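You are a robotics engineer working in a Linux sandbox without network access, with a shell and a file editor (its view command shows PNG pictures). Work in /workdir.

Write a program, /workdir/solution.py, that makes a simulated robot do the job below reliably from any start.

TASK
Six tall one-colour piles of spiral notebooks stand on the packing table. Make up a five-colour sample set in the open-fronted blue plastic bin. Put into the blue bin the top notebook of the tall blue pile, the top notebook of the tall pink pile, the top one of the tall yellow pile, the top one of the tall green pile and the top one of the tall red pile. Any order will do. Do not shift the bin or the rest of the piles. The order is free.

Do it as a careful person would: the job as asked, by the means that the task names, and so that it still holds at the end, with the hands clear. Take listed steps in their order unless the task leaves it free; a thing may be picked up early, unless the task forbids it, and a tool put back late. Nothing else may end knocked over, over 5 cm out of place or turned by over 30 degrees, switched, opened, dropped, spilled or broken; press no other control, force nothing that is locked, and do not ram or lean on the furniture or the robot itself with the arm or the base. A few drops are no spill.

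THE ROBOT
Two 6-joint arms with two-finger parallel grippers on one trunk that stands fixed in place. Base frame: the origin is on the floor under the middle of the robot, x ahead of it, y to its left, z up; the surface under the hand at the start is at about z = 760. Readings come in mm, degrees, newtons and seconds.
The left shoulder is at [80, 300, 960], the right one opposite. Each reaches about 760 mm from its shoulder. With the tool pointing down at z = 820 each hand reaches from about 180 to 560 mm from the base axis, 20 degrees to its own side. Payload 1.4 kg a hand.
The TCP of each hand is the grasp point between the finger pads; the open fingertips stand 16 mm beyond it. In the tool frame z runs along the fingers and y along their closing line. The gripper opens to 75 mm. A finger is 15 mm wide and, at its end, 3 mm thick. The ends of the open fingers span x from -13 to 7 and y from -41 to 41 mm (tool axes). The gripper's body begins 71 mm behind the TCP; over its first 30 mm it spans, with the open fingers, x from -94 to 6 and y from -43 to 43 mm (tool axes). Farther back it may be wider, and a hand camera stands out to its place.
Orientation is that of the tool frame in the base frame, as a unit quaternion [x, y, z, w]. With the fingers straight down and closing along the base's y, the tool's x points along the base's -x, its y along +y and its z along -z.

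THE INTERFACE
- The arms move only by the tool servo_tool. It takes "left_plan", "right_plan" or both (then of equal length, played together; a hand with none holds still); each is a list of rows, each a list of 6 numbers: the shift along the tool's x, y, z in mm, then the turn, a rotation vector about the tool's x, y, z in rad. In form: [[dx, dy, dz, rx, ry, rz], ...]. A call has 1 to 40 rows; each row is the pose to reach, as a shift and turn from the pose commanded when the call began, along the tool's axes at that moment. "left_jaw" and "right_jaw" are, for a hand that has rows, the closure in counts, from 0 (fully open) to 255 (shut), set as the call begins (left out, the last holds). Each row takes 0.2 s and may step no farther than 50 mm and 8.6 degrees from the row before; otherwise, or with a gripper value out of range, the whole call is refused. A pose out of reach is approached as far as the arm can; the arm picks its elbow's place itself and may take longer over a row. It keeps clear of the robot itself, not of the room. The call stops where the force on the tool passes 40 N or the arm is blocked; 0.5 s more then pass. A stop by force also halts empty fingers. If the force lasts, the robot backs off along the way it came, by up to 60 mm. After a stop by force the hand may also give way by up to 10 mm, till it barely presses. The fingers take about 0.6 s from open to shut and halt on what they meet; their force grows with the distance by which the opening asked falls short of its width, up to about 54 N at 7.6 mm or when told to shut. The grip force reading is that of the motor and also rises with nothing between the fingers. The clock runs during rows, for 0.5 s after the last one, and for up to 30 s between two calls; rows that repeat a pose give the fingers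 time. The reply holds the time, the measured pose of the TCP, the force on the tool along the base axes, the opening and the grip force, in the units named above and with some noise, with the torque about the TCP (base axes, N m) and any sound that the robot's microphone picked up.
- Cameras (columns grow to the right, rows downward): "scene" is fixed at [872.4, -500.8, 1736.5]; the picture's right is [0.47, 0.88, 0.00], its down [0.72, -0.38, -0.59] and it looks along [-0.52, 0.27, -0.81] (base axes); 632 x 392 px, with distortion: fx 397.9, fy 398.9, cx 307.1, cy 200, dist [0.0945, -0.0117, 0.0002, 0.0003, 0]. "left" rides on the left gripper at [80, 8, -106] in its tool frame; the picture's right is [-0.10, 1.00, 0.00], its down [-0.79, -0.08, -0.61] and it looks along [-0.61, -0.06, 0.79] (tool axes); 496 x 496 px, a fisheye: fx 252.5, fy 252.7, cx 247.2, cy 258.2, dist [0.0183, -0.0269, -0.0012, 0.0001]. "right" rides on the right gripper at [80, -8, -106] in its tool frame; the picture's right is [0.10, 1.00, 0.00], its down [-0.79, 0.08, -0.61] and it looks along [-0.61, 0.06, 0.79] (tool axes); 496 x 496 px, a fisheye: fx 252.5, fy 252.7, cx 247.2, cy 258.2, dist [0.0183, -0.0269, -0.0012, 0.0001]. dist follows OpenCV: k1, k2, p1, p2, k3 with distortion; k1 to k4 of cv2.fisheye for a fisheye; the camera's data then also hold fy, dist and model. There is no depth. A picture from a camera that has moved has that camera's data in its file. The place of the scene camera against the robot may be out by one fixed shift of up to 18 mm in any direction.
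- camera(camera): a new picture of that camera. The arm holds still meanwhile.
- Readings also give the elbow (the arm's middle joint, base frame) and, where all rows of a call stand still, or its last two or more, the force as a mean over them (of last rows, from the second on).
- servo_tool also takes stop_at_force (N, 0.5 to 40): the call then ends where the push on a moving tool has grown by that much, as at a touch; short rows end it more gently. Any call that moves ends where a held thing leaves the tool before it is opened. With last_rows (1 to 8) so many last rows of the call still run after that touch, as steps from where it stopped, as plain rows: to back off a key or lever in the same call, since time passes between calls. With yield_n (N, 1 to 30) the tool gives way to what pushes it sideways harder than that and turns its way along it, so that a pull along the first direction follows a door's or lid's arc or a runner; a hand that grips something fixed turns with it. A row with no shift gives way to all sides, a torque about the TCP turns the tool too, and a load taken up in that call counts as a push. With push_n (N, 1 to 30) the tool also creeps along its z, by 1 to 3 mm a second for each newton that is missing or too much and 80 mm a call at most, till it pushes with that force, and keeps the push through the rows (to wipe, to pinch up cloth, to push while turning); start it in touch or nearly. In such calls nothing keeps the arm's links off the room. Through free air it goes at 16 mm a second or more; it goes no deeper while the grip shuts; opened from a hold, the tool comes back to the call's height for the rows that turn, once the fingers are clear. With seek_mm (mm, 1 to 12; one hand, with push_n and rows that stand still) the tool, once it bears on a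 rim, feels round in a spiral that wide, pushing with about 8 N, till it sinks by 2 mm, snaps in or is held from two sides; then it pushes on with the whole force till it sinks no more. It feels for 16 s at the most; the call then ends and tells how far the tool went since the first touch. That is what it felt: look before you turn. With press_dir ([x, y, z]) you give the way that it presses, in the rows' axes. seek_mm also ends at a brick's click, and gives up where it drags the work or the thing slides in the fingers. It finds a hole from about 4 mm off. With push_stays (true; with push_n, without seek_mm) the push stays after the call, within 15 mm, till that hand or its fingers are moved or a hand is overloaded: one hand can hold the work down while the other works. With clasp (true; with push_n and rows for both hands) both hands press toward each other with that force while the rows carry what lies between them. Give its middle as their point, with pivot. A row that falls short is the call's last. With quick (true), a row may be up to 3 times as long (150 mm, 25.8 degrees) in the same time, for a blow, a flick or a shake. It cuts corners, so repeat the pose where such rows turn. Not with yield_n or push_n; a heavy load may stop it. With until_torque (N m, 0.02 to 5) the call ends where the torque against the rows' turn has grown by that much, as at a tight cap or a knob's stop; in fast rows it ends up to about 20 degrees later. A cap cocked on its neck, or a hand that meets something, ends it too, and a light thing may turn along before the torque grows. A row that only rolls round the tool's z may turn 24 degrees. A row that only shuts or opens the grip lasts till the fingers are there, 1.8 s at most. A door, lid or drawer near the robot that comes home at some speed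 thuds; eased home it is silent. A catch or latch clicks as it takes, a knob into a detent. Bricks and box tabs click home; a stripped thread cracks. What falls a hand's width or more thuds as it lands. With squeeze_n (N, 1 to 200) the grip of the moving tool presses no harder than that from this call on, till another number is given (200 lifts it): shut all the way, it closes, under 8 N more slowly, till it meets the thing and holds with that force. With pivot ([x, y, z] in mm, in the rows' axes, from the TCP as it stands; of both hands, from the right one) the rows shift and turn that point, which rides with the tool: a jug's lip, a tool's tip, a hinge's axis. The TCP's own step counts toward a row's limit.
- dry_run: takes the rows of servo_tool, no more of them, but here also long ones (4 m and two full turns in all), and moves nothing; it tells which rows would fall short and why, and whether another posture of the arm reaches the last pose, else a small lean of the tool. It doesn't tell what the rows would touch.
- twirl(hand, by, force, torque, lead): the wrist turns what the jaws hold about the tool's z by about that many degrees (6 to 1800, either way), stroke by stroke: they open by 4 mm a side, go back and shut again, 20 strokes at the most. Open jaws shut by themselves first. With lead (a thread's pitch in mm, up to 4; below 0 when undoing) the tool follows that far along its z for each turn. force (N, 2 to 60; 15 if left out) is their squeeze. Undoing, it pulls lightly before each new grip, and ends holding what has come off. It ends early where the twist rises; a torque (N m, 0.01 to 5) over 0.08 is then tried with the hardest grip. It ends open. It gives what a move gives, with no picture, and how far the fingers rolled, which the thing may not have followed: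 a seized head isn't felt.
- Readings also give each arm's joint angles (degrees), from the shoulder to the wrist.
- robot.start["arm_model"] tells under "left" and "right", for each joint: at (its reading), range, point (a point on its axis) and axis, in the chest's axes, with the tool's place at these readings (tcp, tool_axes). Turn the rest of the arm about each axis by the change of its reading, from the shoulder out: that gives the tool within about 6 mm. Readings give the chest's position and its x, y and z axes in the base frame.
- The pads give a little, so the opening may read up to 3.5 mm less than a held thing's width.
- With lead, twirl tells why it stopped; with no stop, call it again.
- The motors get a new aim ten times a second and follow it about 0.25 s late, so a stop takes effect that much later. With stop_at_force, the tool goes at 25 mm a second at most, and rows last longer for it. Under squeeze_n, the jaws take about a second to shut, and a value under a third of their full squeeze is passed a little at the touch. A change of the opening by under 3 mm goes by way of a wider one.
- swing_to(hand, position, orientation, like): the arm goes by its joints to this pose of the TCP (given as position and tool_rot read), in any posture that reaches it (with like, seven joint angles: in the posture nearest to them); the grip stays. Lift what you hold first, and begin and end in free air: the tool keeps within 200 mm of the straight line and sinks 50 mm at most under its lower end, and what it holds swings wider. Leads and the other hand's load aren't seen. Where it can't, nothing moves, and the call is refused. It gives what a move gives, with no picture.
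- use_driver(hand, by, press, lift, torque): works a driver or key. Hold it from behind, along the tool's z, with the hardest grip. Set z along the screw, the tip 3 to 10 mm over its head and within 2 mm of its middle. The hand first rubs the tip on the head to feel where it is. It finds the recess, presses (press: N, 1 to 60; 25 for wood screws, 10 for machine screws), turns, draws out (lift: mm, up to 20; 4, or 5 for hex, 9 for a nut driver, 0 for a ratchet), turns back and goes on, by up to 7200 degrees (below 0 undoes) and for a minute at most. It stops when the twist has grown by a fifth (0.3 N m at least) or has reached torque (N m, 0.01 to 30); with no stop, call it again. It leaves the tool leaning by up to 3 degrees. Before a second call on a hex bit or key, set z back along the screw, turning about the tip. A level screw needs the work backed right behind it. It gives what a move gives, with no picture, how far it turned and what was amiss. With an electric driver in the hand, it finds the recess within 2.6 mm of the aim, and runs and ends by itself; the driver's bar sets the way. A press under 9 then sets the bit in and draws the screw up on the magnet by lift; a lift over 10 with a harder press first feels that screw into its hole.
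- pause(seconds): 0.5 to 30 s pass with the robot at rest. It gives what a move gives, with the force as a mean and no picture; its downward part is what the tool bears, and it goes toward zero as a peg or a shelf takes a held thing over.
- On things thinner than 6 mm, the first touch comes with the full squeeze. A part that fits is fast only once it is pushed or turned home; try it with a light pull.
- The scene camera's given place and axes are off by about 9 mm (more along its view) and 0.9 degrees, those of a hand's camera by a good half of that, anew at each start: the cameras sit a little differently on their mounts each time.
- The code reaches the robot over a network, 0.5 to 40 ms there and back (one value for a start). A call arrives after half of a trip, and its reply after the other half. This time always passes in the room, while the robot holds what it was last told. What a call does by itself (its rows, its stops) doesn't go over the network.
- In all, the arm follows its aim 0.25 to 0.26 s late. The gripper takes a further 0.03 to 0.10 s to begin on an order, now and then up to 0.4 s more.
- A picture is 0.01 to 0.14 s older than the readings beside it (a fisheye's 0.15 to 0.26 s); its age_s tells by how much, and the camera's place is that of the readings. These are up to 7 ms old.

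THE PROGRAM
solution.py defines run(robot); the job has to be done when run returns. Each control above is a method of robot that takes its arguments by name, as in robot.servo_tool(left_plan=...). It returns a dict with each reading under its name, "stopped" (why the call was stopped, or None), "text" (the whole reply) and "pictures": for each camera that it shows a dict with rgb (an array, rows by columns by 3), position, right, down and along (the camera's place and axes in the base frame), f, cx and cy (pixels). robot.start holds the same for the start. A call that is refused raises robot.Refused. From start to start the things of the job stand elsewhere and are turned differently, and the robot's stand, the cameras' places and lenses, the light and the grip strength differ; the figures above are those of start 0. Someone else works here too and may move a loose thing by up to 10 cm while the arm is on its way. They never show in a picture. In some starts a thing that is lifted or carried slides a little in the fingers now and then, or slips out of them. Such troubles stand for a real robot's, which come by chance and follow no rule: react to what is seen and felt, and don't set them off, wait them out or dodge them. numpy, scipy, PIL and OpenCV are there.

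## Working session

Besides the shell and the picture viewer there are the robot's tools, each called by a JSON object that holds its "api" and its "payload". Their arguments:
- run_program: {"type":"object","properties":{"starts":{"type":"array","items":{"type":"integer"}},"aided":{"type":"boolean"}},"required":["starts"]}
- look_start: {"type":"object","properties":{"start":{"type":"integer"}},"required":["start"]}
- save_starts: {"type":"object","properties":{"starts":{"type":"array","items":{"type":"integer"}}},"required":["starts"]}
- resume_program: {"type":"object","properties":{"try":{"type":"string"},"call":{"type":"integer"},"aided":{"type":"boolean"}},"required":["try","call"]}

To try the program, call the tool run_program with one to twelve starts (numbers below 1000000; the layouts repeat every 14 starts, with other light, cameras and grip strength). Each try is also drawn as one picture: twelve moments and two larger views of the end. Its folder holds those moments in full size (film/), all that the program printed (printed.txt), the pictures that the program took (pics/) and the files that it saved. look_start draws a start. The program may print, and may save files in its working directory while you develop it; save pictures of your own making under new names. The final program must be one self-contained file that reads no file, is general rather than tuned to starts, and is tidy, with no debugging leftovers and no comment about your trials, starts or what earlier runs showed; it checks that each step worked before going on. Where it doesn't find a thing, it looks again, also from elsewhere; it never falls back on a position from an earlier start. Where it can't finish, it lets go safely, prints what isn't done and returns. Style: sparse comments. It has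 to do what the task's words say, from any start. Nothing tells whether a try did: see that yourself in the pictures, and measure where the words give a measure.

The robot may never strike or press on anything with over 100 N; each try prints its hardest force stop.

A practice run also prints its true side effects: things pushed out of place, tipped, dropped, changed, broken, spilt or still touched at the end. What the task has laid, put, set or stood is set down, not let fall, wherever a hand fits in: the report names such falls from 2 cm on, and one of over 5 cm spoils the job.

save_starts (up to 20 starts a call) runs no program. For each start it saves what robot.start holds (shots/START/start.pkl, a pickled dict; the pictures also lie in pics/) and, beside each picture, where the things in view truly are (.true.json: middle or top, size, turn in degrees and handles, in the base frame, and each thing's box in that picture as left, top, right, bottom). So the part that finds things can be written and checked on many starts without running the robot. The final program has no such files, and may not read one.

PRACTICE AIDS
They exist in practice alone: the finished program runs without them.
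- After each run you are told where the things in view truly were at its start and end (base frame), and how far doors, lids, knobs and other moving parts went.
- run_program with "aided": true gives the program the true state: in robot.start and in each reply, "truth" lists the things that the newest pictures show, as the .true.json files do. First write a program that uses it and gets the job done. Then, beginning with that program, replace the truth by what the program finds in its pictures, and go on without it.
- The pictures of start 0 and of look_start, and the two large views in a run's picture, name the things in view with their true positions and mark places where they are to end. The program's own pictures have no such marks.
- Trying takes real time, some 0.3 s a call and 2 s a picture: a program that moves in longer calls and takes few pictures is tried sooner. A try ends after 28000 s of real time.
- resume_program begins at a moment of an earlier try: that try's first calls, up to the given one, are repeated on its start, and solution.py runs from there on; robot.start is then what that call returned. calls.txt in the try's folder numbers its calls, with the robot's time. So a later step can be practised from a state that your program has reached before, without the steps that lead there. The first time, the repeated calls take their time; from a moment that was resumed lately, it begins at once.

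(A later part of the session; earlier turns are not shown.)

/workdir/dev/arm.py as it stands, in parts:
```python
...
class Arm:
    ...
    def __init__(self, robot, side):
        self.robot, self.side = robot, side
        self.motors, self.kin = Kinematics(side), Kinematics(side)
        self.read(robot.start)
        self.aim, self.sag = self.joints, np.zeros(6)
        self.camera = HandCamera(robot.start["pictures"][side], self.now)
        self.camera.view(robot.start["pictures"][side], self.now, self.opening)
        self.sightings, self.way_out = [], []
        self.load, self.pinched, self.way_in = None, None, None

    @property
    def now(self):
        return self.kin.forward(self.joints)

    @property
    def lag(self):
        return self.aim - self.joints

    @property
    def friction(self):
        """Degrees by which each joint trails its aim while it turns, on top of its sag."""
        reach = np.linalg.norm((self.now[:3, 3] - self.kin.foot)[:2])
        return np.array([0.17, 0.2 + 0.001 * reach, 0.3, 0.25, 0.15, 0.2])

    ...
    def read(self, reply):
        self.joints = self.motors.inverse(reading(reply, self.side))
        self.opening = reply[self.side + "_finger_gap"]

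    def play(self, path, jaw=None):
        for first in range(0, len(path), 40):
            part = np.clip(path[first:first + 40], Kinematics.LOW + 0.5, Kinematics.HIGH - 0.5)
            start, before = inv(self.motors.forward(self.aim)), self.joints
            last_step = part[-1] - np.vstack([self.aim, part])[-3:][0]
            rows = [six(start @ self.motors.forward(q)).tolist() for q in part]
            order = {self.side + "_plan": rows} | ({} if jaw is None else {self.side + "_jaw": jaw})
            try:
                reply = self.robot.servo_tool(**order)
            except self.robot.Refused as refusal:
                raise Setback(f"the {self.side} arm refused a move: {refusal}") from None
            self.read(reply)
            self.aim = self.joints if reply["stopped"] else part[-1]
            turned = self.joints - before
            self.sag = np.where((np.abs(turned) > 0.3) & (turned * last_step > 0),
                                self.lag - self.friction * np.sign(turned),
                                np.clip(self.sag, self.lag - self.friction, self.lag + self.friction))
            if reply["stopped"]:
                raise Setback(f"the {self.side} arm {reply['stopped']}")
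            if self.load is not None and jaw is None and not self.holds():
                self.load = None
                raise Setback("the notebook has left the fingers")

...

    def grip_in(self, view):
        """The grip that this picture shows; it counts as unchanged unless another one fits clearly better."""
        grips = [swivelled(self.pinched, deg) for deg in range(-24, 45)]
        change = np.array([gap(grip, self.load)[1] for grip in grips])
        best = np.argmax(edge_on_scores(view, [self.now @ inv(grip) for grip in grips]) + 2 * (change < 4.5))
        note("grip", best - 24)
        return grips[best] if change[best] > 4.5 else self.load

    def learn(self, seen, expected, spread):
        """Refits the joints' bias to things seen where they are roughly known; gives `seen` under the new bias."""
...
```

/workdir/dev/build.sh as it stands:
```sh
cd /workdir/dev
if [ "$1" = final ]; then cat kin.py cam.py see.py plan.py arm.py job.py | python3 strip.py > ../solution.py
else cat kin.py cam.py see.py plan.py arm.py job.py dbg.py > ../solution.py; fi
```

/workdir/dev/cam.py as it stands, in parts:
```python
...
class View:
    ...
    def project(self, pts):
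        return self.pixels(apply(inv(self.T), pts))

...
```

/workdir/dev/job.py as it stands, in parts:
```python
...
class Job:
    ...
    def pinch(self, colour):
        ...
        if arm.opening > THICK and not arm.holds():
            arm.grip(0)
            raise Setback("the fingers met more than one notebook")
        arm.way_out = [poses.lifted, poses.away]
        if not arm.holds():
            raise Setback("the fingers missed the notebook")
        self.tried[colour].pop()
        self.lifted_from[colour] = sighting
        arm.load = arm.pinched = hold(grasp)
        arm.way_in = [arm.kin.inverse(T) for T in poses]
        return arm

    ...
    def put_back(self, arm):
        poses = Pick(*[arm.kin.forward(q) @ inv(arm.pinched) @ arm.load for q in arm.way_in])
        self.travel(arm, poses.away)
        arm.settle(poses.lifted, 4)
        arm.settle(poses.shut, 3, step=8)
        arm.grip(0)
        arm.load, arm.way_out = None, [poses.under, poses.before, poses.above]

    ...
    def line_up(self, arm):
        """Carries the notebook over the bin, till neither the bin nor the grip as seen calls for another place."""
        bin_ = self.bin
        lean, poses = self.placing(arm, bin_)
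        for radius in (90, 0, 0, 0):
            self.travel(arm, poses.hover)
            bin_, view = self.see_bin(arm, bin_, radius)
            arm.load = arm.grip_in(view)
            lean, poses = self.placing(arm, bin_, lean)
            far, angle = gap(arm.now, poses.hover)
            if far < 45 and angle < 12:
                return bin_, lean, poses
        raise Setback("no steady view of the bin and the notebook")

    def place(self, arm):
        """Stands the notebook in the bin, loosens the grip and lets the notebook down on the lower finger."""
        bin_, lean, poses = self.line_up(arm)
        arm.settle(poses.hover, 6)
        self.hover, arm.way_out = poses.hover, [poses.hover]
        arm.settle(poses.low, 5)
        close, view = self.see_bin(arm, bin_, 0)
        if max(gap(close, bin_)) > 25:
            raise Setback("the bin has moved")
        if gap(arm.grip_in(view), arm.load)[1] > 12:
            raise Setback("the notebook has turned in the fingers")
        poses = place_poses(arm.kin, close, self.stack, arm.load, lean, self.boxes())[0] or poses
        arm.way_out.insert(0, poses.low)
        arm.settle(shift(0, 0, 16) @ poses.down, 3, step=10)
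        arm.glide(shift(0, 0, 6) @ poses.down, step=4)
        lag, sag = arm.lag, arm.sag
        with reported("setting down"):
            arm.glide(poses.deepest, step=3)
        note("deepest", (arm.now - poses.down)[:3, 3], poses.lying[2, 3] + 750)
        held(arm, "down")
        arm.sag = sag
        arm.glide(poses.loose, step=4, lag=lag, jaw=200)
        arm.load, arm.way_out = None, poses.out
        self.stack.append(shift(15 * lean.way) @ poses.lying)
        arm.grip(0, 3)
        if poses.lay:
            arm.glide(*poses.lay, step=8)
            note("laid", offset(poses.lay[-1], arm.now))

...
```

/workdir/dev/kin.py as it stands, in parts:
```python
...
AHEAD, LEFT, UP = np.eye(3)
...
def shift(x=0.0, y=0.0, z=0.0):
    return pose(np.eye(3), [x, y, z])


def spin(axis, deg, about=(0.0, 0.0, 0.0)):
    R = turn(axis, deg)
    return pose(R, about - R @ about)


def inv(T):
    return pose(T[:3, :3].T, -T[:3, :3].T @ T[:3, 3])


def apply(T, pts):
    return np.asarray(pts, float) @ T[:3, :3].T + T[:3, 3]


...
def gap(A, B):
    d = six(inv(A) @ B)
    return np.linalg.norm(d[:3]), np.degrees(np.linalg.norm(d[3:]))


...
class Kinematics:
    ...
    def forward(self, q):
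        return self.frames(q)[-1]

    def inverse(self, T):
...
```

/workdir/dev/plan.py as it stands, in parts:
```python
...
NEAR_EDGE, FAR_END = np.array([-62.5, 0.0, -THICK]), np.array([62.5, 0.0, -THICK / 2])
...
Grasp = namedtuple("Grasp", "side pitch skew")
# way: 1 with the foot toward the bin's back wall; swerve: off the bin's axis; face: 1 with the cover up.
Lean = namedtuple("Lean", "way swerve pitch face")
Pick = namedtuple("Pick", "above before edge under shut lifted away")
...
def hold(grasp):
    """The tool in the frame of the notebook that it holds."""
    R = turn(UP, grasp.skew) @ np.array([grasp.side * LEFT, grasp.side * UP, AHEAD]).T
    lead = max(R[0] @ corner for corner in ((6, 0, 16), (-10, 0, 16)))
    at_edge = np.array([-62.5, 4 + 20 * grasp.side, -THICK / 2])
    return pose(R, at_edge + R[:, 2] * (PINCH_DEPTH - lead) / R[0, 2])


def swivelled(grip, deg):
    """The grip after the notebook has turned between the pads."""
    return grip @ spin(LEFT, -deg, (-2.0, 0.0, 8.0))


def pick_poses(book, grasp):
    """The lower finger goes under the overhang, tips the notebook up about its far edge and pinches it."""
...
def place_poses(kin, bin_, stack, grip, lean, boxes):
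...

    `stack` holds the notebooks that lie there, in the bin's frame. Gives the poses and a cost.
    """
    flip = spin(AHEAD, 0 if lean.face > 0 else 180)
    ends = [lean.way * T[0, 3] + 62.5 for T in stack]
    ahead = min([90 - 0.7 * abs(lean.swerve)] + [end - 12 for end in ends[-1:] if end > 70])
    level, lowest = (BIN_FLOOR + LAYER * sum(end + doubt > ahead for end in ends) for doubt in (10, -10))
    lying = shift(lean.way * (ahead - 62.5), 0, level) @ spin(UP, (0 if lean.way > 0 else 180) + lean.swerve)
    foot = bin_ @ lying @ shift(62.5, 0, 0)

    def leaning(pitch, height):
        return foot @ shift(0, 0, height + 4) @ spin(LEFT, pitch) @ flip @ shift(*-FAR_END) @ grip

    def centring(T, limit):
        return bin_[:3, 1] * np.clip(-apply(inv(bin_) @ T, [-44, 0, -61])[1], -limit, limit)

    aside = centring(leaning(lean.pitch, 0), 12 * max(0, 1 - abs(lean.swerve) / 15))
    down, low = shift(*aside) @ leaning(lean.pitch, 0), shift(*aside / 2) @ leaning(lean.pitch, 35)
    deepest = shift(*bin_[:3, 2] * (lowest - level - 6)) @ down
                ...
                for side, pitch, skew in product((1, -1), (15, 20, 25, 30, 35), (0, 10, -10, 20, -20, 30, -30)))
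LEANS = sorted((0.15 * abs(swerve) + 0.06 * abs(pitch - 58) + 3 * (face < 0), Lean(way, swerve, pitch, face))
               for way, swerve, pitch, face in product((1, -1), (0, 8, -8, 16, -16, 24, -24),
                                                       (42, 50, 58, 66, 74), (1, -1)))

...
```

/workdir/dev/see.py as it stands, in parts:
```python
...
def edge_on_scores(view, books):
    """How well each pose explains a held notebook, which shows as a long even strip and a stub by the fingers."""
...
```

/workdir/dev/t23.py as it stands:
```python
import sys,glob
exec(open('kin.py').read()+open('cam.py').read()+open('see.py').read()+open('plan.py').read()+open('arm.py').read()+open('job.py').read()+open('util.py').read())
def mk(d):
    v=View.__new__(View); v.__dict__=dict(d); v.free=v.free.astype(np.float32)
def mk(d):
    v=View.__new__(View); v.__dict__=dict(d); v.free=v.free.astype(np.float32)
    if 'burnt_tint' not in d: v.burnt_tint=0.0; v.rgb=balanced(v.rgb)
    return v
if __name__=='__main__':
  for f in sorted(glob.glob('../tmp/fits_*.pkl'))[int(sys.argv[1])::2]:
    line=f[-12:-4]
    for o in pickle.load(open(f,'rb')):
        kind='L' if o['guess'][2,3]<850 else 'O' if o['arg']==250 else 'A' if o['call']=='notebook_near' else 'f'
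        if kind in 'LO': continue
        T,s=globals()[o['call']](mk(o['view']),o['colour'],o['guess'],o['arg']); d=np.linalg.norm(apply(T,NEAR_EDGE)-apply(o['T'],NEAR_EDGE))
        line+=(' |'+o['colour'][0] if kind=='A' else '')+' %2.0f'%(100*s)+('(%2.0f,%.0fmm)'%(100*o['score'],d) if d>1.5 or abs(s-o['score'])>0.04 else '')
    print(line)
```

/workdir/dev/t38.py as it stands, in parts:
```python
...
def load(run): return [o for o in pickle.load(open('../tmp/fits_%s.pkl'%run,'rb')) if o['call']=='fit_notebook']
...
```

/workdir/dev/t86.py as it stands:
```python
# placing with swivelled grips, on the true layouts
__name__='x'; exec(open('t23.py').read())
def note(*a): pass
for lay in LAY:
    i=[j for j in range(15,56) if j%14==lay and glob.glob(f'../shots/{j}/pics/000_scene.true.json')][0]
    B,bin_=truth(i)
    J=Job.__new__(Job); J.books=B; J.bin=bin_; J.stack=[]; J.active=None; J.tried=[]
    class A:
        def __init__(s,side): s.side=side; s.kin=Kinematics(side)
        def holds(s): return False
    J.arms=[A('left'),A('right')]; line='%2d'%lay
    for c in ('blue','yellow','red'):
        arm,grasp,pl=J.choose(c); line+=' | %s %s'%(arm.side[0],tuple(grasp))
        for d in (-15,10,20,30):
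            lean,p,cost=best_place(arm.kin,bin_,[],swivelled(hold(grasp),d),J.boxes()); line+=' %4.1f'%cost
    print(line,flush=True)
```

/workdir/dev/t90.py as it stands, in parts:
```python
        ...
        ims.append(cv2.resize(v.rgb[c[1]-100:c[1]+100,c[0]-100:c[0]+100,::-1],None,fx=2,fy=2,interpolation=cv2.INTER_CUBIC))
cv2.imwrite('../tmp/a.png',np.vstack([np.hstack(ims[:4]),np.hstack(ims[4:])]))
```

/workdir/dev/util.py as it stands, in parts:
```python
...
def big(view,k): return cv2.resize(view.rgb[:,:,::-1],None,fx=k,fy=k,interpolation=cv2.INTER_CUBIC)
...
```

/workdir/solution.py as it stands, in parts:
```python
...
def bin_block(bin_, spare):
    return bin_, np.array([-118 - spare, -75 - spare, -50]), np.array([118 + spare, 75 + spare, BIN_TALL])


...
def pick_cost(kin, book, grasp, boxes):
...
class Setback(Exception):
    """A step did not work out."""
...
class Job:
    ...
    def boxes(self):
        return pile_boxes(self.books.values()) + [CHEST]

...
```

```bash
cd /workdir/dev; cat > t97.py <<'E'
__name__='x'; exec(open('t23.py').read())
A=np.arange(-24,45); ims=[]
for run in ('024_start1','024_start7','024_start6'):
    O=pickle.load(open('../tmp/grip_%s.pkl'%run,'rb')); line=run
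    for n,o in enumerate(O):
        v=mk(o['view']); s=edge_on_scores(v,[inv(swivelled(o['pinched'],d)) for d in A]); e=A[s.argmax()]
        line+=' %d:%d(%.1f)'%(n,e,s.max()-s[abs(A)<4.5].max())
        if '%s:%d'%(run[9:],n) in sys.argv[1:]:
            im=big(v,2)
            for d,col in ((0,(0,255,0)),(22,(255,255,0)),(e,(0,0,255))):
                for p in v.project(apply(inv(swivelled(o['pinched'],d)),[(x,y,-4) for x in (-62.5,62.5) for y in (-38,41)])): cv2.circle(im,tuple((p*2+.5).astype(int).tolist()),5,col,1)
            ims.append(im[60:760,400:600])
    print(line)
cv2.imwrite('../tmp/a.png',np.hstack(ims))
E
python3 t97.py 1:1 1:2 1:14 1:15 7:1 7:2 6:6 6:12
```

```text
024_start1 0:25(5.2) 1:25(7.4) 2:5(1.1) 3:25(7.4) 4:7(1.6) 5:25(7.6) 6:10(1.9) 7:-1(0.0) 8:-1(0.0) 9:-1(0.0) 10:0(0.0) 11:0(0.0) 12:-3(0.0) 13:-1(0.0) 14:22(1.9) 15:27(3.9) 16:27(5.0) 17:10(1.0)
024_start7 0:24(7.6) 1:24(6.9) 2:-4(0.0) 3:24(6.4) 4:-24(0.9) 5:24(6.2) 6:-24(0.0) 7:-2(0.0) 8:-2(0.0) 9:-2(0.0) 10:24(7.2) 11:24(6.8) 12:-24(1.1) 13:24(6.8) 14:-24(0.7) 15:24(7.2) 16:-3(0.0) 17:0(0.0) 18:-1(0.0) 19:25(7.0) 20:25(6.7) 21:2(0.0) 22:24(7.0) 23:24(6.9) 24:23(1.8)
024_start6 0:26(6.4) 1:1(0.0) 2:1(0.0) 3:1(0.0) 4:24(6.1) 5:24(5.6) 6:-5(0.0) 7:23(6.8) 8:-2(0.0) 9:24(5.9) 10:-6(0.3) 11:5(0.1) 12:-21(4.1) 13:5(0.0) 14:-19(1.5) 15:28(7.0) 16:28(6.3) 17:5(0.1) 18:28(7.0) 19:5(0.1) 20:27(6.6) 21:4(0.0) 22:0(0.0) 23:-19(2.0) 24:0(0.0) 25:-22(4.2) 26:0(0.0) 27:-4(0.0)
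```

View /workdir/tmp/a.png

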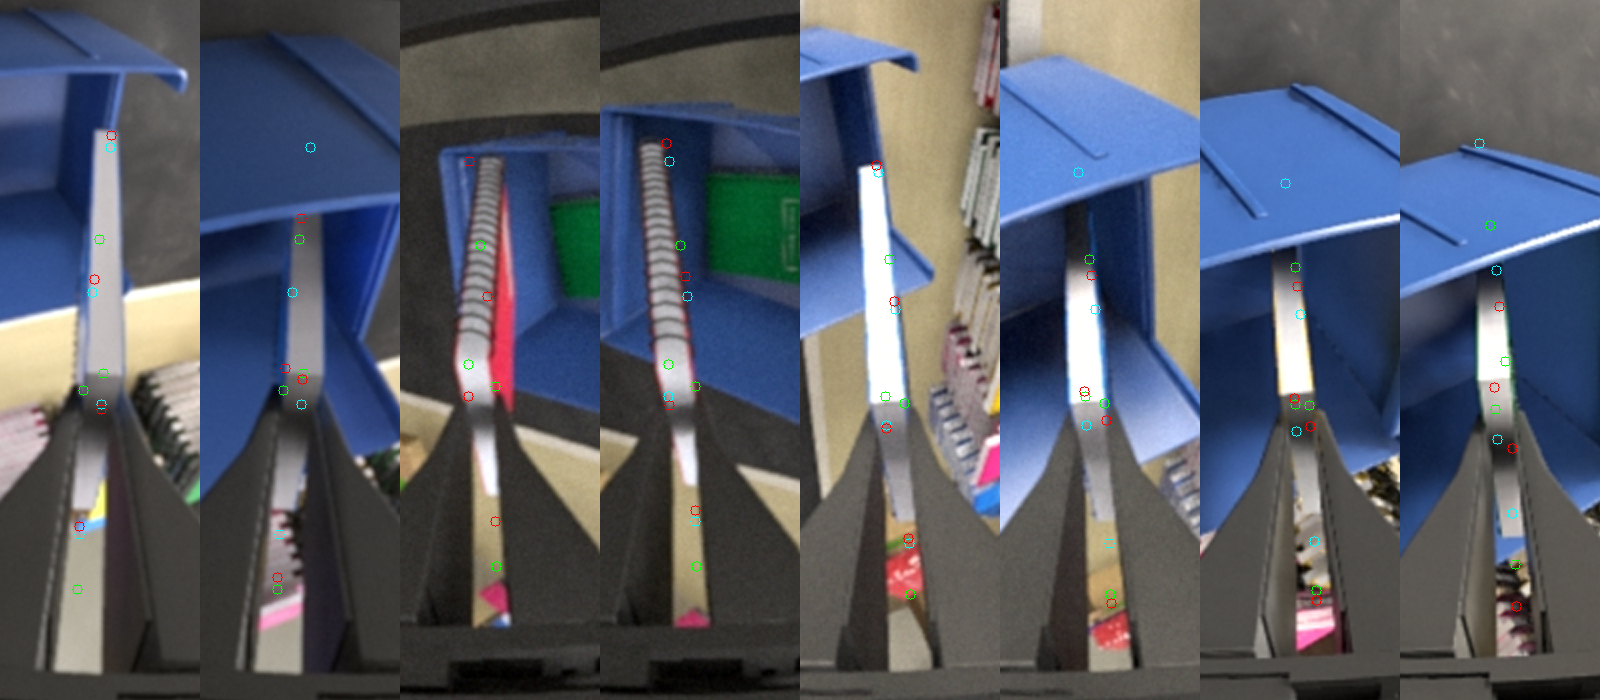

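```bash
cd /workdir/dev; python3 - <<'E'
import pickle,numpy as np
for s,y0 in ((1,-72),(7,78),(6,28)):
    L=pickle.load(open('/workdir/runs/024_start%d/log.pkl'%s,'rb')); last=None; print('start',s)
    for i,(k,r) in enumerate(L):
        for u in r.get('truth') or []:
            if u['name']=='spiral notebook' and abs(u['centre'][1]-y0)<25 and 660<u['centre'][0] and u['centre'][2]>903:
                key=(u['centre'],u['yaw'],u['tilt'])
                if key!=last: print('  ',i,k,key)
                last=key
E
grep -n 'pink' -A9 ../runs/024_start1/notes.txt | tail -42 | cut -c1-110
```

```text
start 1
   0 start ([720.0, -72.0, 906.0], 90.0, 1)
   60 move ([723.0, -73.0, 920.0], 90.0, 13)
   61 move ([736.0, -72.0, 937.0], 90.0, 25)
   62 move ([677.0, -73.0, 996.0], 90.0, 24)
   70 move ([672.0, -74.0, 988.0], 91.0, 27)
   71 move ([727.0, -75.0, 961.0], 90.0, 25)
   72 move ([737.0, -73.0, 939.0], 90.0, 25)
   73 move ([731.0, -74.0, 918.0], 89.0, 12)
   74 move ([734.0, -75.0, 906.0], 88.0, 1)
   194 move ([743.0, -75.0, 906.0], 86.0, 1)
   195 move ([744.0, -76.0, 906.0], 85.0, 1)
   197 move ([744.0, -76.0, 906.0], 86.0, 1)
start 7
   0 start ([720.0, 78.0, 906.0], 90.0, 1)
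   53 move ([723.0, 78.0, 918.0], 89.0, 12)
   54 move ([735.0, 78.0, 933.0], 88.0, 26)
   55 move ([671.0, 82.0, 986.0], 88.0, 26)
   63 move ([674.0, 83.0, 995.0], 88.0, 26)
   64 move ([725.0, 78.0, 956.0], 89.0, 26)
   65 move ([733.0, 77.0, 934.0], 89.0, 26)
   66 move ([729.0, 76.0, 920.0], 88.0, 13)
   67 move ([734.0, 74.0, 906.0], 88.0, 1)
   102 move ([734.0, 73.0, 906.0], 88.0, 1)
   103 move ([734.0, 72.0, 906.0], 88.0, 1)
   186 move ([740.0, 70.0, 906.0], 87.0, 1)
   188 move ([747.0, 70.0, 906.0], 87.0, 1)
   190 move ([750.0, 69.0, 916.0], 86.0, 10)
   191 move ([753.0, 72.0, 906.0], 83.0, 1)
   202 move ([753.0, 72.0, 906.0], 82.0, 1)
   207 move ([753.0, 71.0, 906.0], 82.0, 1)
   256 move ([762.0, 70.0, 906.0], 84.0, 1)
   258 move ([769.0, 71.0, 906.0], 84.0, 1)
   260 move ([773.0, 70.0, 906.0], 85.0, 1)
start 6
   0 start ([720.0, 28.0, 906.0], 90.0, 1)
   39 move ([723.0, 27.0, 919.0], 90.0, 12)
   40 move ([734.0, 28.0, 934.0], 90.0, 26)
   41 move ([675.0, 28.0, 992.0], 90.0, 26)
   49 move ([669.0, 28.0, 995.0], 91.0, 26)
   50 move ([727.0, 30.0, 959.0], 91.0, 26)
   51 move ([733.0, 26.0, 944.0], 90.0, 26)
   52 move ([733.0, 27.0, 935.0], 90.0, 26)
   53 move ([734.0, 28.0, 936.0], 90.0, 26)
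   54 move ([729.0, 27.0, 920.0], 90.0, 13)
   55 move ([730.0, 26.0, 906.0], 90.0, 1)
   89 move ([731.0, 26.0, 906.0], 89.0, 1)
   92 move ([731.0, 25.0, 906.0], 89.0, 1)
   93 move ([731.0, 24.0, 906.0], 90.0, 1)
   190 move ([733.0, 23.0, 906.0], 90.0, 1)
   192 move ([736.0, 22.0, 917.0], 90.0, 11)
   193 move ([737.0, 22.0, 920.0], 90.0, 13)
   194 move ([747.0, 22.0, 935.0], 90.0, 28)
   195 move ([685.0, 24.0, 987.0], 90.0, 28)
206-find_pile ['yellow', 'green']
207:find_pile ['pink', 'yellow', 'green']
208:find_pile ['pink', 'yellow', 'green']
209:find_pile ['blue', 'pink', 'yellow']
210-SETBACK blue its pile is nowhere to be seen
211-choose right (1, 25, 0) 3.40
212:above pink right (1, 25, 0) 0.82 [15.4 -1.8 -1.5 -0.3 -0.  -2.5]
213-   bias [ 0.5  0.1 -0.1 -1.4  2.2 -0.8] [14.7 -0.9 -1.1 -0.3 -0.1 -2.5] [747.4 -82.6 907.2]
214-sight 0.84 [-1.4  1.4  4.6  0.2 -0.3  0.4]
215-before [0.1 0.6 1.6 0.  0.2 0.2]
216-sight 0.83 [-1.   1.9 -1.7 -0.2  0.4  0. ]
217-edge [ 1.1  1.9  1.1 -0.4  0.3  0.1]
218-again 13.68 0.15
219-sight 0.82 [10.4 -2.7  0.2  0.1  0.2 -2.5]
220-under [10.5  0.   0.4] [1.7 1.  1.2 0.2 0.2 0.1]
221:SETBACK pink the finger did not get under the notebook
222-choose right (-1, 25, 0) 10.40
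223-TEST odd (-1, 25, 22)
224-above blue right (-1, 25, 22) 0.00 [0. 0. 0. 0. 0. 0.]
225-choose right (1, 25, 0) 12.90
226-TEST odd (1, 25, -22)
227-above blue right (1, 25, -22) 0.44 [33.7 -2.1 -8.4  3.  -1.4 10.1]
228:find_pile ['blue', 'pink', 'yellow', 'green', 'red']
229-choose right (-1, 25, 0) 15.90
230-TEST odd (-1, 25, 22)
231-above blue right (-1, 25, 22) 0.75 [ 4.5 12.8 -7.7  0.3  0.1 -3.7]
232-   bias [ 0.5 -0.1  0.  -1.4  2.2 -0.8] [ 4.4 12.1 -7.1  0.2  0.1 -3.7] [ 717.  -224.5  904.9]
233-sight 0.76 [1.5 3.2 1.3 0.8 0.2 0.6]
234-before [ 1.2  2.1  0.  -0.2  0.2 -0.2]
235-WEAK 0.73 [ 1.5 -1.  -0.2 -0.1 -0.  -0.3]
236-sight 0.73 [ 1.4 -1.2 -0.2 -0.1 -0.1 -0.5]
237-edge [ 0.7  0.7  2.1 -0.4 -0.2 -0.1]
--
245:above pink left (-1, 15, 0) 0.82 [-13.9   1.9  -7.4  -0.5   0.9  -0.8]
246-   bias [-0.   1.6 -0.3  1.7  0.7  0.3] [-13.6   2.2  -7.   -0.6   0.8  -0.7] [734.  -79.6 900.2]
247-sight 0.84 [ 3.   3.1  0.  -0.2 -0.2  0.4]
248-before [ 0.6 -2.3  0.7  0.3 -0.3  0.1]
249-sight 0.82 [ 0.3  1.8  0.8 -0.  -0.  -0.1]
250-edge [ 0.4 -1.  -0.6  0.2  0.1 -0.2]
251-again 6.41 -9.68
252:SETBACK pink the notebook is no longer on its pile
253-wall 1039.11 [718.0297019481659, 115.56874871253967] 201.86
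```

```bash
cd /workdir/dev && python3 - <<'E'
def sub(f,a,b,n=1):
    s=open(f).read(); assert s.count(a)==n,(f,a,s.count(a)); open(f,'w').write(s.replace(a,b))
sub('plan.py','''# way: 1 with the foot toward the bin's back wall; swerve: off the bin's axis; face: 1 with the cover up.
Lean = namedtuple("Lean", "way swerve pitch face")''','''# way: 1 with the foot toward the back wall; swerve: off the bin's axis; face: 1 with the cover up; slant: on a corner.
Lean = namedtuple("Lean", "way swerve pitch face slant")''')
sub('plan.py','''    def leaning(pitch, height):
        return foot @ shift(0, 0, height + 4) @ spin(LEFT, pitch) @ flip @ shift(*-FAR_END) @ grip
''','''    slanted = flip @ shift(*-FAR_END) @ shift(-0.55 * abs(lean.slant)) @ spin(UP, lean.slant) @ grip

    def leaning(pitch, height):
        return foot @ shift(0, 0, height + 4) @ spin(LEFT, pitch) @ slanted
''')
sub('plan.py','''    foot = bin_ @ lying @ shift(62.5, 0, 0)

    slanted''','''    foot = bin_ @ lying @ shift(62.5, 0, 0)
    slanted''')
sub('plan.py','''LEANS = sorted((0.15 * abs(swerve) + 0.06 * abs(pitch - 58) + 3 * (face < 0), Lean(way, swerve, pitch, face))
               for way, swerve, pitch, face in product((1, -1), (0, 8, -8, 16, -16, 24, -24),
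                                                       (42, 50, 58, 66, 74), (1, -1)))''','''LEANS = [(0.15 * abs(lean.swerve) + 0.06 * abs(lean.pitch - 58) + 3 * (lean.face < 0) + 0.35 * abs(lean.slant), lean)
         for lean in map(Lean._make, product((1, -1), (0, 8, -8, 16, -16, 24, -24), (42, 50, 58, 66, 74), (1, -1),
                                             (0, 12, -12)))]''')
sub('arm.py','''        best = np.argmax(edge_on_scores(view, [self.now @ inv(grip) for grip in grips]) + 0.7 * (change < 4.5))''',
'''        prior = 2.0 * (change < 4.5) + 1.4 * (change > 11.5)
        best = np.argmax(edge_on_scores(view, [self.now @ inv(grip) for grip in grips]) + prior)''')
sub('arm.py','+ 2 * (change < 4.5))','',0)
E
grep -n "change" arm.py
```

```text
82:                change = self.kin.inverse(between(start, goal, row / rows)) - q
83:                lag = lag + (self.sag + friction * np.sign(change) - lag) * (1 - np.exp(-np.abs(change) / 0.2))
84:                q = q + change
125:        """The grip that this picture shows; it counts as unchanged unless another one fits clearly better."""
127:        change = np.array([gap(grip, self.load)[1] for grip in grips])
128:        best = np.argmax(edge_on_scores(view, [self.now @ inv(grip) for grip in grips]) + 2 * (change < 4.5))
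130:        return grips[best] if change[best] > 4.5 else self.loadTraceback (most recent call last):
  File "<stdin>", line 22, in <module>
  File "<stdin>", line 2, in sub
AssertionError: ('arm.py', '        best = np.argmax(edge_on_scores(view, [self.now @ inv(grip) for grip in grips]) + 0.7 * (change < 4.5))', 0)
```

```bash
cd /workdir/dev && python3 - <<'E'
def sub(f,a,b,n=1):
    s=open(f).read(); assert s.count(a)==n,(f,a,s.count(a)); open(f,'w').write(s.replace(a,b))
sub('arm.py','''        best = np.argmax(edge_on_scores(view, [self.now @ inv(grip) for grip in grips]) + 2 * (change < 4.5))''',
'''        prior = 2.0 * (change < 4.5) + 1.3 * (change > 11.5)
        best = np.argmax(edge_on_scores(view, [self.now @ inv(grip) for grip in grips]) + prior)''')
sub('arm.py','''    def grip_in(self, view):
        """The grip that this picture shows; it counts as unchanged unless another one fits clearly better."""
        grips = [swivelled(self.pinched, deg) for deg in range(-24, 45)]
        change = np.array([gap(grip, self.load)[1] for grip in grips])
        prior = 2.0 * (change < 4.5) + 1.3 * (change > 11.5)
        best = np.argmax(edge_on_scores(view, [self.now @ inv(grip) for grip in grips]) + prior)
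        note("grip", best - 24)
        return grips[best] if change[best] > 4.5 else self.load
''','''    def swivel_in(self, view):
        """The held notebook's swivel; it counts as unchanged unless another one fits the picture clearly better."""
        angles = np.arange(-24, 45)
        change = np.abs(angles - self.swivel)
        scores = edge_on_scores(view, [self.now @ inv(swivelled(self.pinched, deg)) for deg in angles])
        best = np.argmax(scores + 2.0 * (change < 5) + 1.3 * (change > 11))
        note("grip", angles[best], angles[scores.argmax()], float(scores.max() - scores[change < 5].max()))
        return self.swivel if change[best] < 5 else angles[best]
''')
sub('arm.py','''        self.load, self.pinched, self.way_in = None, None, None
''','''        self.pinched, self.swivel, self.way_in = None, 0, None
''')
sub('arm.py','''    @property
    def lag(self):''','''    @property
    def load(self):
        return None if self.pinched is None else swivelled(self.pinched, self.swivel)

    @property
    def lag(self):''')
sub('arm.py','''                self.load = None
''','''                self.pinched = None
''')
sub('arm.py','''            self.load = None
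''','''            self.pinched = None
''')
sub('job.py','''        arm.load = arm.pinched = hold(grasp)
        arm.way_in = [arm.kin.inverse(T) for T in poses]
''','''        arm.pinched, arm.swivel = hold(grasp), 0
        arm.way_in = [arm.kin.inverse(T) for T in pick_poses(book @ shift(-16), grasp)]
''')
sub('job.py','''        poses = Pick(*[arm.kin.forward(q) @ inv(arm.pinched) @ arm.load for q in arm.way_in])
''','''        """Returns the notebook to its pile, as straight as the arm's reach allows."""
        for share in (1, 0.5, 0):
            poses = Pick(*[swivelled(arm.kin.forward(q), share * arm.swivel) for q in arm.way_in])
            if min(map(arm.kin.margin, poses)) > 2:
                break
''')
sub('job.py','''        arm.load, arm.way_out = None, [poses.under''','''        arm.pinched, arm.way_out = None, [poses.under''')
sub('job.py','''        arm.load, arm.way_out = None, poses.out''','''        arm.pinched, arm.way_out = None, poses.out''')
sub('job.py','''            arm.load = arm.grip_in(view)
''','''            arm.swivel = arm.swivel_in(view)
''')
sub('job.py','''        if gap(arm.grip_in(view), arm.load)[1] > 12:
''','''        # From here the wall may hide the notebook's tip, which reads as a swivel the other way.
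        if arm.swivel_in(view) > arm.swivel + 12:
''')
E
grep -n "load" arm.py job.py | grep ' = '; sed -i 's/J.tried=\[\]/J.tried={c:[] for c in HUES}/; s/for d in (-15,10,20,30):/for d in (-15,0,10,20,30,40):/; s/line+=. %4.1f.%cost/line+=" %4.1f%s%s"%(cost,"s" if lean and lean.slant else " ",len(p.lay) if p else "-")/; s/for c in (.blue.,.yellow.,.red.)/for c in ("blue","red")/' t86.py; time python3 t86.py
```

```text
arm.py:104:        balls = OPEN_HAND if self.load is None else loaded_hand(self.load)
job.py:347:        lean, poses, _ = best_place(arm.kin, bin_, self.stack, arm.load, self.boxes(), favoured=favoured)
job.py:379:        poses = place_poses(arm.kin, close, self.stack, arm.load, lean, self.boxes())[0] or poses
 0 | r (1, 25, -10)  6.3 0  4.1 2  5.1 0  7.4 0 11.1s1 16.6s0 | r (-1, 15, 10) 11.9 2  7.1 2  8.1 0 10.0 0 11.3s1 18.8s0
 1 | r (1, 25, 0) 12.2 1  3.8 5  4.1 2  5.1 0  7.4 0 12.0s1 | l (-1, 25, 0) 12.3s0  5.4 2  4.1 2  5.1 0 10.3s3 11.7s0
 2 | r (1, 25, -20) 14.7 0  6.7 2  7.4 0 10.5s1 16.2s0  inf - | r (-1, 25, 20) 12.5 0  6.9 2  9.4 0 11.3s1 18.3s0  inf -
 3 | r (-1, 25, 0) 12.3s0  5.4 2  4.1 2  5.1 0 10.3s3 11.7s0 | l (1, 25, 0) 12.2 1  3.5 3  4.1 2  5.1 0 10.3s3 12.0s1
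 5 | l (1, 20, -10)  5.7 4  4.1 2  5.1 0 10.0 0 11.1s1 18.0s0 | l (1, 25, 0) 12.2 1  3.5 3  4.1 2  5.1 0 10.3s3 12.0s1
 6 | r (1, 25, 0) 12.6s0  4.3 3  4.1 2  5.1 0 10.5s0 12.9s0 | l (1, 25, 0) 12.6s0  5.7 3  4.1 2  5.1 0 10.3s3 12.0s1
 7 | l (1, 25, 0) 11.8 0  3.8 5  4.1 2  5.1 0  7.4 0 12.0s1 | l (1, 25, 0) 11.8 0  3.8 5  4.1 2  5.1 0  7.4 0 12.0s1
 8 | r (1, 25, 0) 12.2 1  3.5 3  4.1 2  5.1 0 10.6 0 12.0s1 | l (1, 25, -10)  8.3s2  4.1 2  5.1 0 10.0 0 11.1s1 18.0s0
 9 | r (1, 25, 0) 12.2 1  3.8 5  4.1 2  5.1 0  7.4 0 12.0s1 | l (-1, 25, 0) 12.3s0  5.4 2  4.1 2  5.1 0 10.3s3 11.7s0
10 | r (-1, 25, 0) 12.3s0  3.8 5  4.1 2  5.1 0  7.4 0 10.6s0 | r (-1, 15, 10)  6.4 5  4.1 2  5.1 0  7.4 0 11.0s1 16.4s0
12 | r (1, 25, 0) 12.8 1  3.8 5  4.1 2  5.1 0  7.4 0 12.0s1 | l (-1, 25, 0) 12.3s0  5.4 2  4.1 2  5.1 0 10.3s3 11.7s0
13 | r (-1, 25, 10) 11.2 0  4.1 2  5.1 0 10.0 0 11.1s1 18.8s0 | r (-1, 15, 20)  6.3 0  5.1 0  9.4 0 11.3s1 18.3s0  inf -
real	1m5.189s
user	1m5.289s
sys	0m0.052s
```

```bash
cd /workdir/runs; grep -h '^(' 018_*/notes.txt 019_*/notes.txt 021_*/notes.txt 023_*/notes.txt | awk '{print $3, $NF}' | sort | uniq -c | tr '\n' ';'; echo; grep -l '^(.*) 0$' 01[389]_*/notes.txt; cd ../dev; sh build.sh; cat >> ../solution.py <<'E'

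# TEST: a belief about the grip that is wrong by 22-28 degrees, and a forced put-back (pink)
_choose, _pinch, _place = Job.choose, Job.pinch, Job.place
S = dict(fail=3)
def choose(self, colour):
    arm, grasp, placing = _choose(self, colour); S['plain'] = grasp; S['colour'] = colour
    if colour != 'pink':
        odd = grasp._replace(skew=grasp.skew - (28 if colour in ('yellow', 'green') else 20) * grasp.side)
        if pick_cost(arm.kin, self.books[colour], odd, self.boxes() + [bin_block(self.bin, 20)]) < 5:
            note('TEST odd', odd); return arm, odd, placing
    return arm, grasp, placing
def pinch(self, colour):
    arm = _pinch(self, colour); arm.pinched = hold(S['plain']); return arm
def place(self, arm):
    if S['colour'] == 'pink' and S['fail']:
        S['fail'] -= 1; raise Setback('TEST')
    return _place(self, arm)
Job.choose, Job.pinch, Job.place = choose, pinch, place
E
```

```text
      2 50, 0;      4 50, 1;      4 50, 2;      4 50, 3;      3 58, 0;      4 58, 1;     26 58, 2;     18 58, 3;     32 58, 4;      6 58, 5;     20 58, 7;      6 66, 2;      2 66, 4;     35 66, 5;     15 66, 6;      1 66, 7;      8 66, 8;     22 74, 10;     24 74, 8;     22 74, 9;
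018_start117/notes.txt
018_start128/notes.txt
019_start142/notes.txt
```

{"api": "run_program", "payload": {"starts": [1,7,6], "aided": true}}

```text
start 1: the program ran to its end; ended at 309 s after 169 calls; force stops 0; side effects: none; picture: runs/025_start1/film.png
truly, at the start (base frame, mm): spiral notebook middle [715.0, -175.0, 906.0], turned 90.0 degrees; parts bin middle [321.0, -118.0, 822.0], turned 180.0 degrees; spiral notebook middle [720.0, -72.0, 906.0], turned 90.0 degrees; spiral notebook middle [715.0, 42.0, 896.0], turned 90.0 degrees; spiral notebook middle [719.0, 272.0, 924.0], turned 90.0 degrees; spiral notebook middle [714.0, 162.0, 916.0], turned 90.0 degrees; far ear of the mailer box flap middle [572.0, -399.0, 826.0], turned to 0.0 degrees (shut 95.0, open 0.0); mailer box flap middle [681.0, -395.0, 826.0], turned to 0.1 degrees (shut 100.0, open 0.0); notebook cover middle [719.0, 276.0, 928.0], turned to -0.0 degrees (shut 0.0, open 185.0); notebook cover middle [714.0, 167.0, 919.0], turned to -0.0 degrees (shut 0.0, open 185.0); notebook cover middle [715.0, -170.0, 910.0], turned to -0.0 degrees (shut 0.0, open 185.0); stiff spiral notebook middle [744.0, 286.0, 870.0], turned -92.0 degrees; stiff spiral notebook middle [743.0, 270.0, 896.0], turned 88.0 degrees; spiral notebook middle [744.0, 286.0, 905.0], turned -94.0 degrees; notebook cover middle [744.0, 281.0, 909.0], turned to -0.0 degrees (shut 0.0, open 185.0); spiral notebook middle [743.0, 269.0, 913.0], turned 86.0 degrees
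truly, at the end (base frame, mm): spiral notebook middle [335.0, -74.0, 769.0], turned 177.0 degrees; parts bin middle [321.0, -118.0, 822.0], turned 179.0 degrees; spiral notebook middle [299.0, -69.0, 804.0], turned 177.0 degrees; spiral notebook middle [308.0, -74.0, 778.0], turned 175.0 degrees; spiral notebook middle [334.0, -168.0, 794.0], turned -1.0 degrees; spiral notebook middle [317.0, -166.0, 784.0], turned 2.0 degrees; far ear of the mailer box flap middle [572.0, -399.0, 826.0], turned to 0.0 degrees (shut 95.0, open 0.0); notebook cover middle [339.0, -169.0, 798.0], turned to -0.0 degrees (shut 0.0, open 185.0); notebook cover middle [321.0, -166.0, 788.0], turned to -0.0 degrees (shut 0.0, open 185.0); wrapped exercise book pack middle [696.0, -482.0, 854.0], turned -68.0 degrees; exercise book middle [688.0, -507.0, 832.0], turned -70.0 degrees; mailer box flap middle [681.0, -395.0, 826.0], turned to 0.1 degrees (shut 100.0, open 0.0); mailer box lid middle [696.0, -551.0, 826.0], turned to -0.0 degrees (shut 0.0, open 170.0); copy paper box middle [699.0, 567.0, 844.0], turned 93.0 degrees; notebook cover middle [771.0, 403.0, 944.0], turned to -0.0 degrees (shut 0.0, open 185.0); spiral notebook middle [771.0, 398.0, 940.0], turned 84.0 degrees
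truly, parts that move: far ear of the mailer box flap turns from 95 (shut) to 0 (open) degrees: 0 at the start, 0 to 0 on the way, 0 at the end; mailer box flap turns from 100 (shut) to 0 (open) degrees: 0.1 at the start, 0.1 to 0.1 on the way, 0.1 at the end; notebook cover turns from 0 (shut) to 185 (open) degrees: -0 at the start, -0 to -0 on the way, -0 at the end; notebook cover turns from 0 (shut) to 185 (open) degrees: -0 at the start, -0 to -0 on the way, -0 at the end; notebook cover turns from 0 (shut) to 185 (open) degrees: -0 at the start, -0 to -0 on the way, -0 at the end; notebook cover turns from 0 (shut) to 185 (open) degrees: -0 at the start, -0 to -0 on the way, -0 at the end; notebook cover turns from 0 (shut) to 185 (open) degrees: -0 at the start, -0 to -0 on the way, -0 at the end; notebook cover turns from 0 (shut) to 185 (open) degrees: -0 at the start, -0 to -0 on the way, -0 at the end
pink: TEST
pink: TEST
pink: TEST
All five notebooks lie in the bin.

start 7: the program ran to its end; ended at 319 s after 182 calls; force stops 0; side effects: none; picture: runs/025_start7/film.png
truly, at the start (base frame, mm): spiral notebook middle [715.0, -25.0, 906.0], turned 90.0 degrees; parts bin middle [457.0, 362.0, 822.0], turned 100.0 degrees; spiral notebook middle [720.0, 78.0, 906.0], turned 90.0 degrees; spiral notebook middle [715.0, 192.0, 896.0], turned 90.0 degrees; spiral notebook middle [719.0, 422.0, 924.0], turned 90.0 degrees; spiral notebook middle [714.0, 312.0, 916.0], turned 90.0 degrees; far ear of the mailer box flap middle [572.0, -249.0, 826.0], turned to 0.0 degrees (shut 95.0, open 0.0); mailer box flap middle [681.0, -245.0, 826.0], turned to 0.1 degrees (shut 100.0, open 0.0); exercise book middle [688.0, -357.0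, 832.0], turned -70.0 degrees; wrapped exercise book pack middle [696.0, -332.0, 854.0], turned -68.0 degrees; notebook cover middle [714.0, 317.0, 919.0], turned to -0.0 degrees (shut 0.0, open 185.0); mailer box lid middle [696.0, -401.0, 826.0], turned to -0.0 degrees (shut 0.0, open 170.0); mailer box middle [696.0, -398.0, 792.0], turned 95.0 degrees; notebook cover middle [715.0, 196.0, 900.0], turned to -0.0 degrees (shut 0.0, open 185.0); notebook cover middle [732.0, 323.0, 900.0], turned to -0.0 degrees (shut 0.0, open 185.0); spiral notebook middle [732.0, 328.0, 896.0], turned -90.0 degrees
truly, at the end (base frame, mm): parts bin middle [457.0, 362.0, 822.0], turned 100.0 degrees; spiral notebook middle [495.0, 401.0, 791.0], turned 100.0 degrees; spiral notebook middle [496.0, 402.0, 802.0], turned 100.0 degrees; spiral notebook middle [509.0, 353.0, 790.0], turned 100.0 degrees; notebook cover middle [495.0, 408.0, 803.0], turned to -0.0 degrees (shut 0.0, open 185.0); notebook cover middle [508.0, 358.0, 793.0], turned to -0.0 degrees (shut 0.0, open 185.0); notebook cover middle [503.0, 365.0, 773.0], turned to -0.0 degrees (shut 0.0, open 185.0); far ear of the mailer box flap middle [572.0, -249.0, 826.0], turned to 0.0 degrees (shut 95.0, open 0.0); exercise book middle [688.0, -357.0, 832.0], turned -70.0 degrees; mailer box lid middle [696.0, -401.0, 826.0], turned to -0.0 degrees (shut 0.0, open 170.0); wrapped exercise book pack middle [696.0, -332.0, 854.0], turned -68.0 degrees; notebook cover middle [744.0, 423.0, 918.0], turned to -0.0 degrees (shut 0.0, open 185.0); spiral notebook middle [743.0, 418.0, 913.0], turned 86.0 degrees; notebook cover middle [744.0, 430.0, 909.0], turned to -0.0 degrees (shut 0.0, open 185.0); spiral notebook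 middle [744.0, 435.0, 905.0], turned -94.0 degrees; stiff spiral notebook middle [743.0, 419.0, 896.0], turned 88.0 degrees
truly, parts that move: far ear of the mailer box flap turns from 95 (shut) to 0 (open) degrees: 0 at the start, 0 to 0 on the way, 0 at the end; mailer box flap turns from 100 (shut) to 0 (open) degrees: 0.1 at the start, 0.1 to 0.1 on the way, 0.1 at the end; notebook cover turns from 0 (shut) to 185 (open) degrees: -0 at the start, -0 to -0 on the way, -0 at the end; mailer box lid turns from 0 (shut) to 170 (open) degrees: -0 at the start, -0 to -0 on the way, -0 at the end; notebook cover turns from 0 (shut) to 185 (open) degrees: -0 at the start, -0 to -0 on the way, -0 at the end; notebook cover turns from 0 (shut) to 185 (open) degrees: -0 at the start, -0 to -0 on the way, -0 at the end; notebook cover turns from 0 (shut) to 185 (open) degrees: -0 at the start, -0 to -0 on the way, -0 at the end; notebook cover turns from 0 (shut) to 185 (open) degrees: -0 at the start, -0 to -0 on the way, -0 at the end
pink: TEST
pink: TEST
pink: TEST
yellow: lost sight of the notebook
All five notebooks lie in the bin.

start 6: the program ran to its end; ended at 351 s after 191 calls; force stops 0; side effects: none; picture: runs/025_start6/film.png
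truly, at the start (base frame, mm): spiral notebook middle [715.0, -75.0, 906.0], turned 90.0 degrees; parts bin middle [418.0, 184.0, 822.0], turned -33.0 degrees; spiral notebook middle [720.0, 28.0, 906.0], turned 90.0 degrees; spiral notebook middle [715.0, 142.0, 896.0], turned 90.0 degrees; spiral notebook middle [719.0, 372.0, 924.0], turned 90.0 degrees; spiral notebook middle [714.0, 262.0, 916.0], turned 90.0 degrees; far ear of the mailer box flap middle [572.0, -299.0, 826.0], turned to 0.0 degrees (shut 95.0, open 0.0); mailer box flap middle [681.0, -295.0, 826.0], turned to 0.1 degrees (shut 100.0, open 0.0); wrapped exercise book pack middle [696.0, -382.0, 854.0], turned -68.0 degrees; exercise book middle [688.0, -407.0, 832.0], turned -70.0 degrees; notebook cover middle [714.0, 267.0, 919.0], turned to -0.0 degrees (shut 0.0, open 185.0); notebook cover middle [719.0, 376.0, 928.0], turned to -0.0 degrees (shut 0.0, open 185.0); spiral notebook middle [732.0, 278.0, 896.0], turned -90.0 degrees; stiff spiral notebook middle [733.0, 277.0, 878.0], turned -88.0 degrees; stiff spiral notebook middle [736.0, 277.0, 861.0], turned -90.0 degrees; stiff spiral notebook middle [735.0, 261.0, 887.0], turned 91.0 degrees
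truly, at the end (base frame, mm): spiral notebook middle [459.0, 223.0, 769.0], turned 147.0 degrees; parts bin middle [433.0, 188.0, 822.0], turned -35.0 degrees; spiral notebook middle [448.0, 236.0, 787.0], turned 143.0 degrees; spiral notebook middle [474.0, 212.0, 811.0], turned 140.0 degrees; spiral notebook middle [475.0, 215.0, 780.0], turned 140.0 degrees; notebook cover middle [444.0, 239.0, 791.0], turned to -0.0 degrees (shut 0.0, open 185.0); notebook cover middle [471.0, 215.0, 816.0], turned to -0.0 degrees (shut 0.0, open 185.0); far ear of the mailer box flap middle [572.0, -299.0, 826.0], turned to 0.0 degrees (shut 95.0, open 0.0); notebook cover middle [455.0, 226.0, 773.0], turned to -0.0 degrees (shut 0.0, open 185.0); notebook cover middle [472.0, 218.0, 784.0], turned to -0.0 degrees (shut 0.0, open 185.0); wrapped exercise book pack middle [696.0, -382.0, 854.0], turned -68.0 degrees; exercise book middle [688.0, -407.0, 832.0], turned -70.0 degrees; mailer box lid middle [696.0, -451.0, 826.0], turned to -0.0 degrees (shut 0.0, open 170.0); binding coil middle [689.0, 658.0, 886.0], turned -176.0 degrees; notebook cover middle [744.0, 373.0, 918.0], turned to -0.0 degrees (shut 0.0, open 185.0); notebook cover middle [744.0, 381.0, 909.0], turned to -0.0 degrees (shut 0.0, open 185.0)
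truly, parts that move: far ear of the mailer box flap turns from 95 (shut) to 0 (open) degrees: 0 at the start, 0 to 0 on the way, 0 at the end; mailer box flap turns from 100 (shut) to 0 (open) degrees: 0.1 at the start, 0.1 to 0.1 on the way, 0.1 at the end; notebook cover turns from 0 (shut) to 185 (open) degrees: -0 at the start, -0 to -0 on the way, -0 at the end; notebook cover turns from 0 (shut) to 185 (open) degrees: -0 at the start, -0 to -0 on the way, -0 at the end; mailer box lid turns from 0 (shut) to 170 (open) degrees: -0 at the start, -0 to -0 on the way, -0 at the end; notebook cover turns from 0 (shut) to 185 (open) degrees: -0 at the start, -0 to -0 on the way, -0 at the end; notebook cover turns from 0 (shut) to 185 (open) degrees: -0 at the start, -0 to -0 on the way, -0 at the end; near ear of the mailer box flap turns from 95 (shut) to 0 (open) degrees: 0 at the start, 0 to 0 on the way, 0 at the end
pink: TEST
pink: TEST
pink: TEST
yellow: lost sight of the notebook
green: lost sight of the notebook
yellow: lost sight of the notebook
All five notebooks lie in the bin.
```

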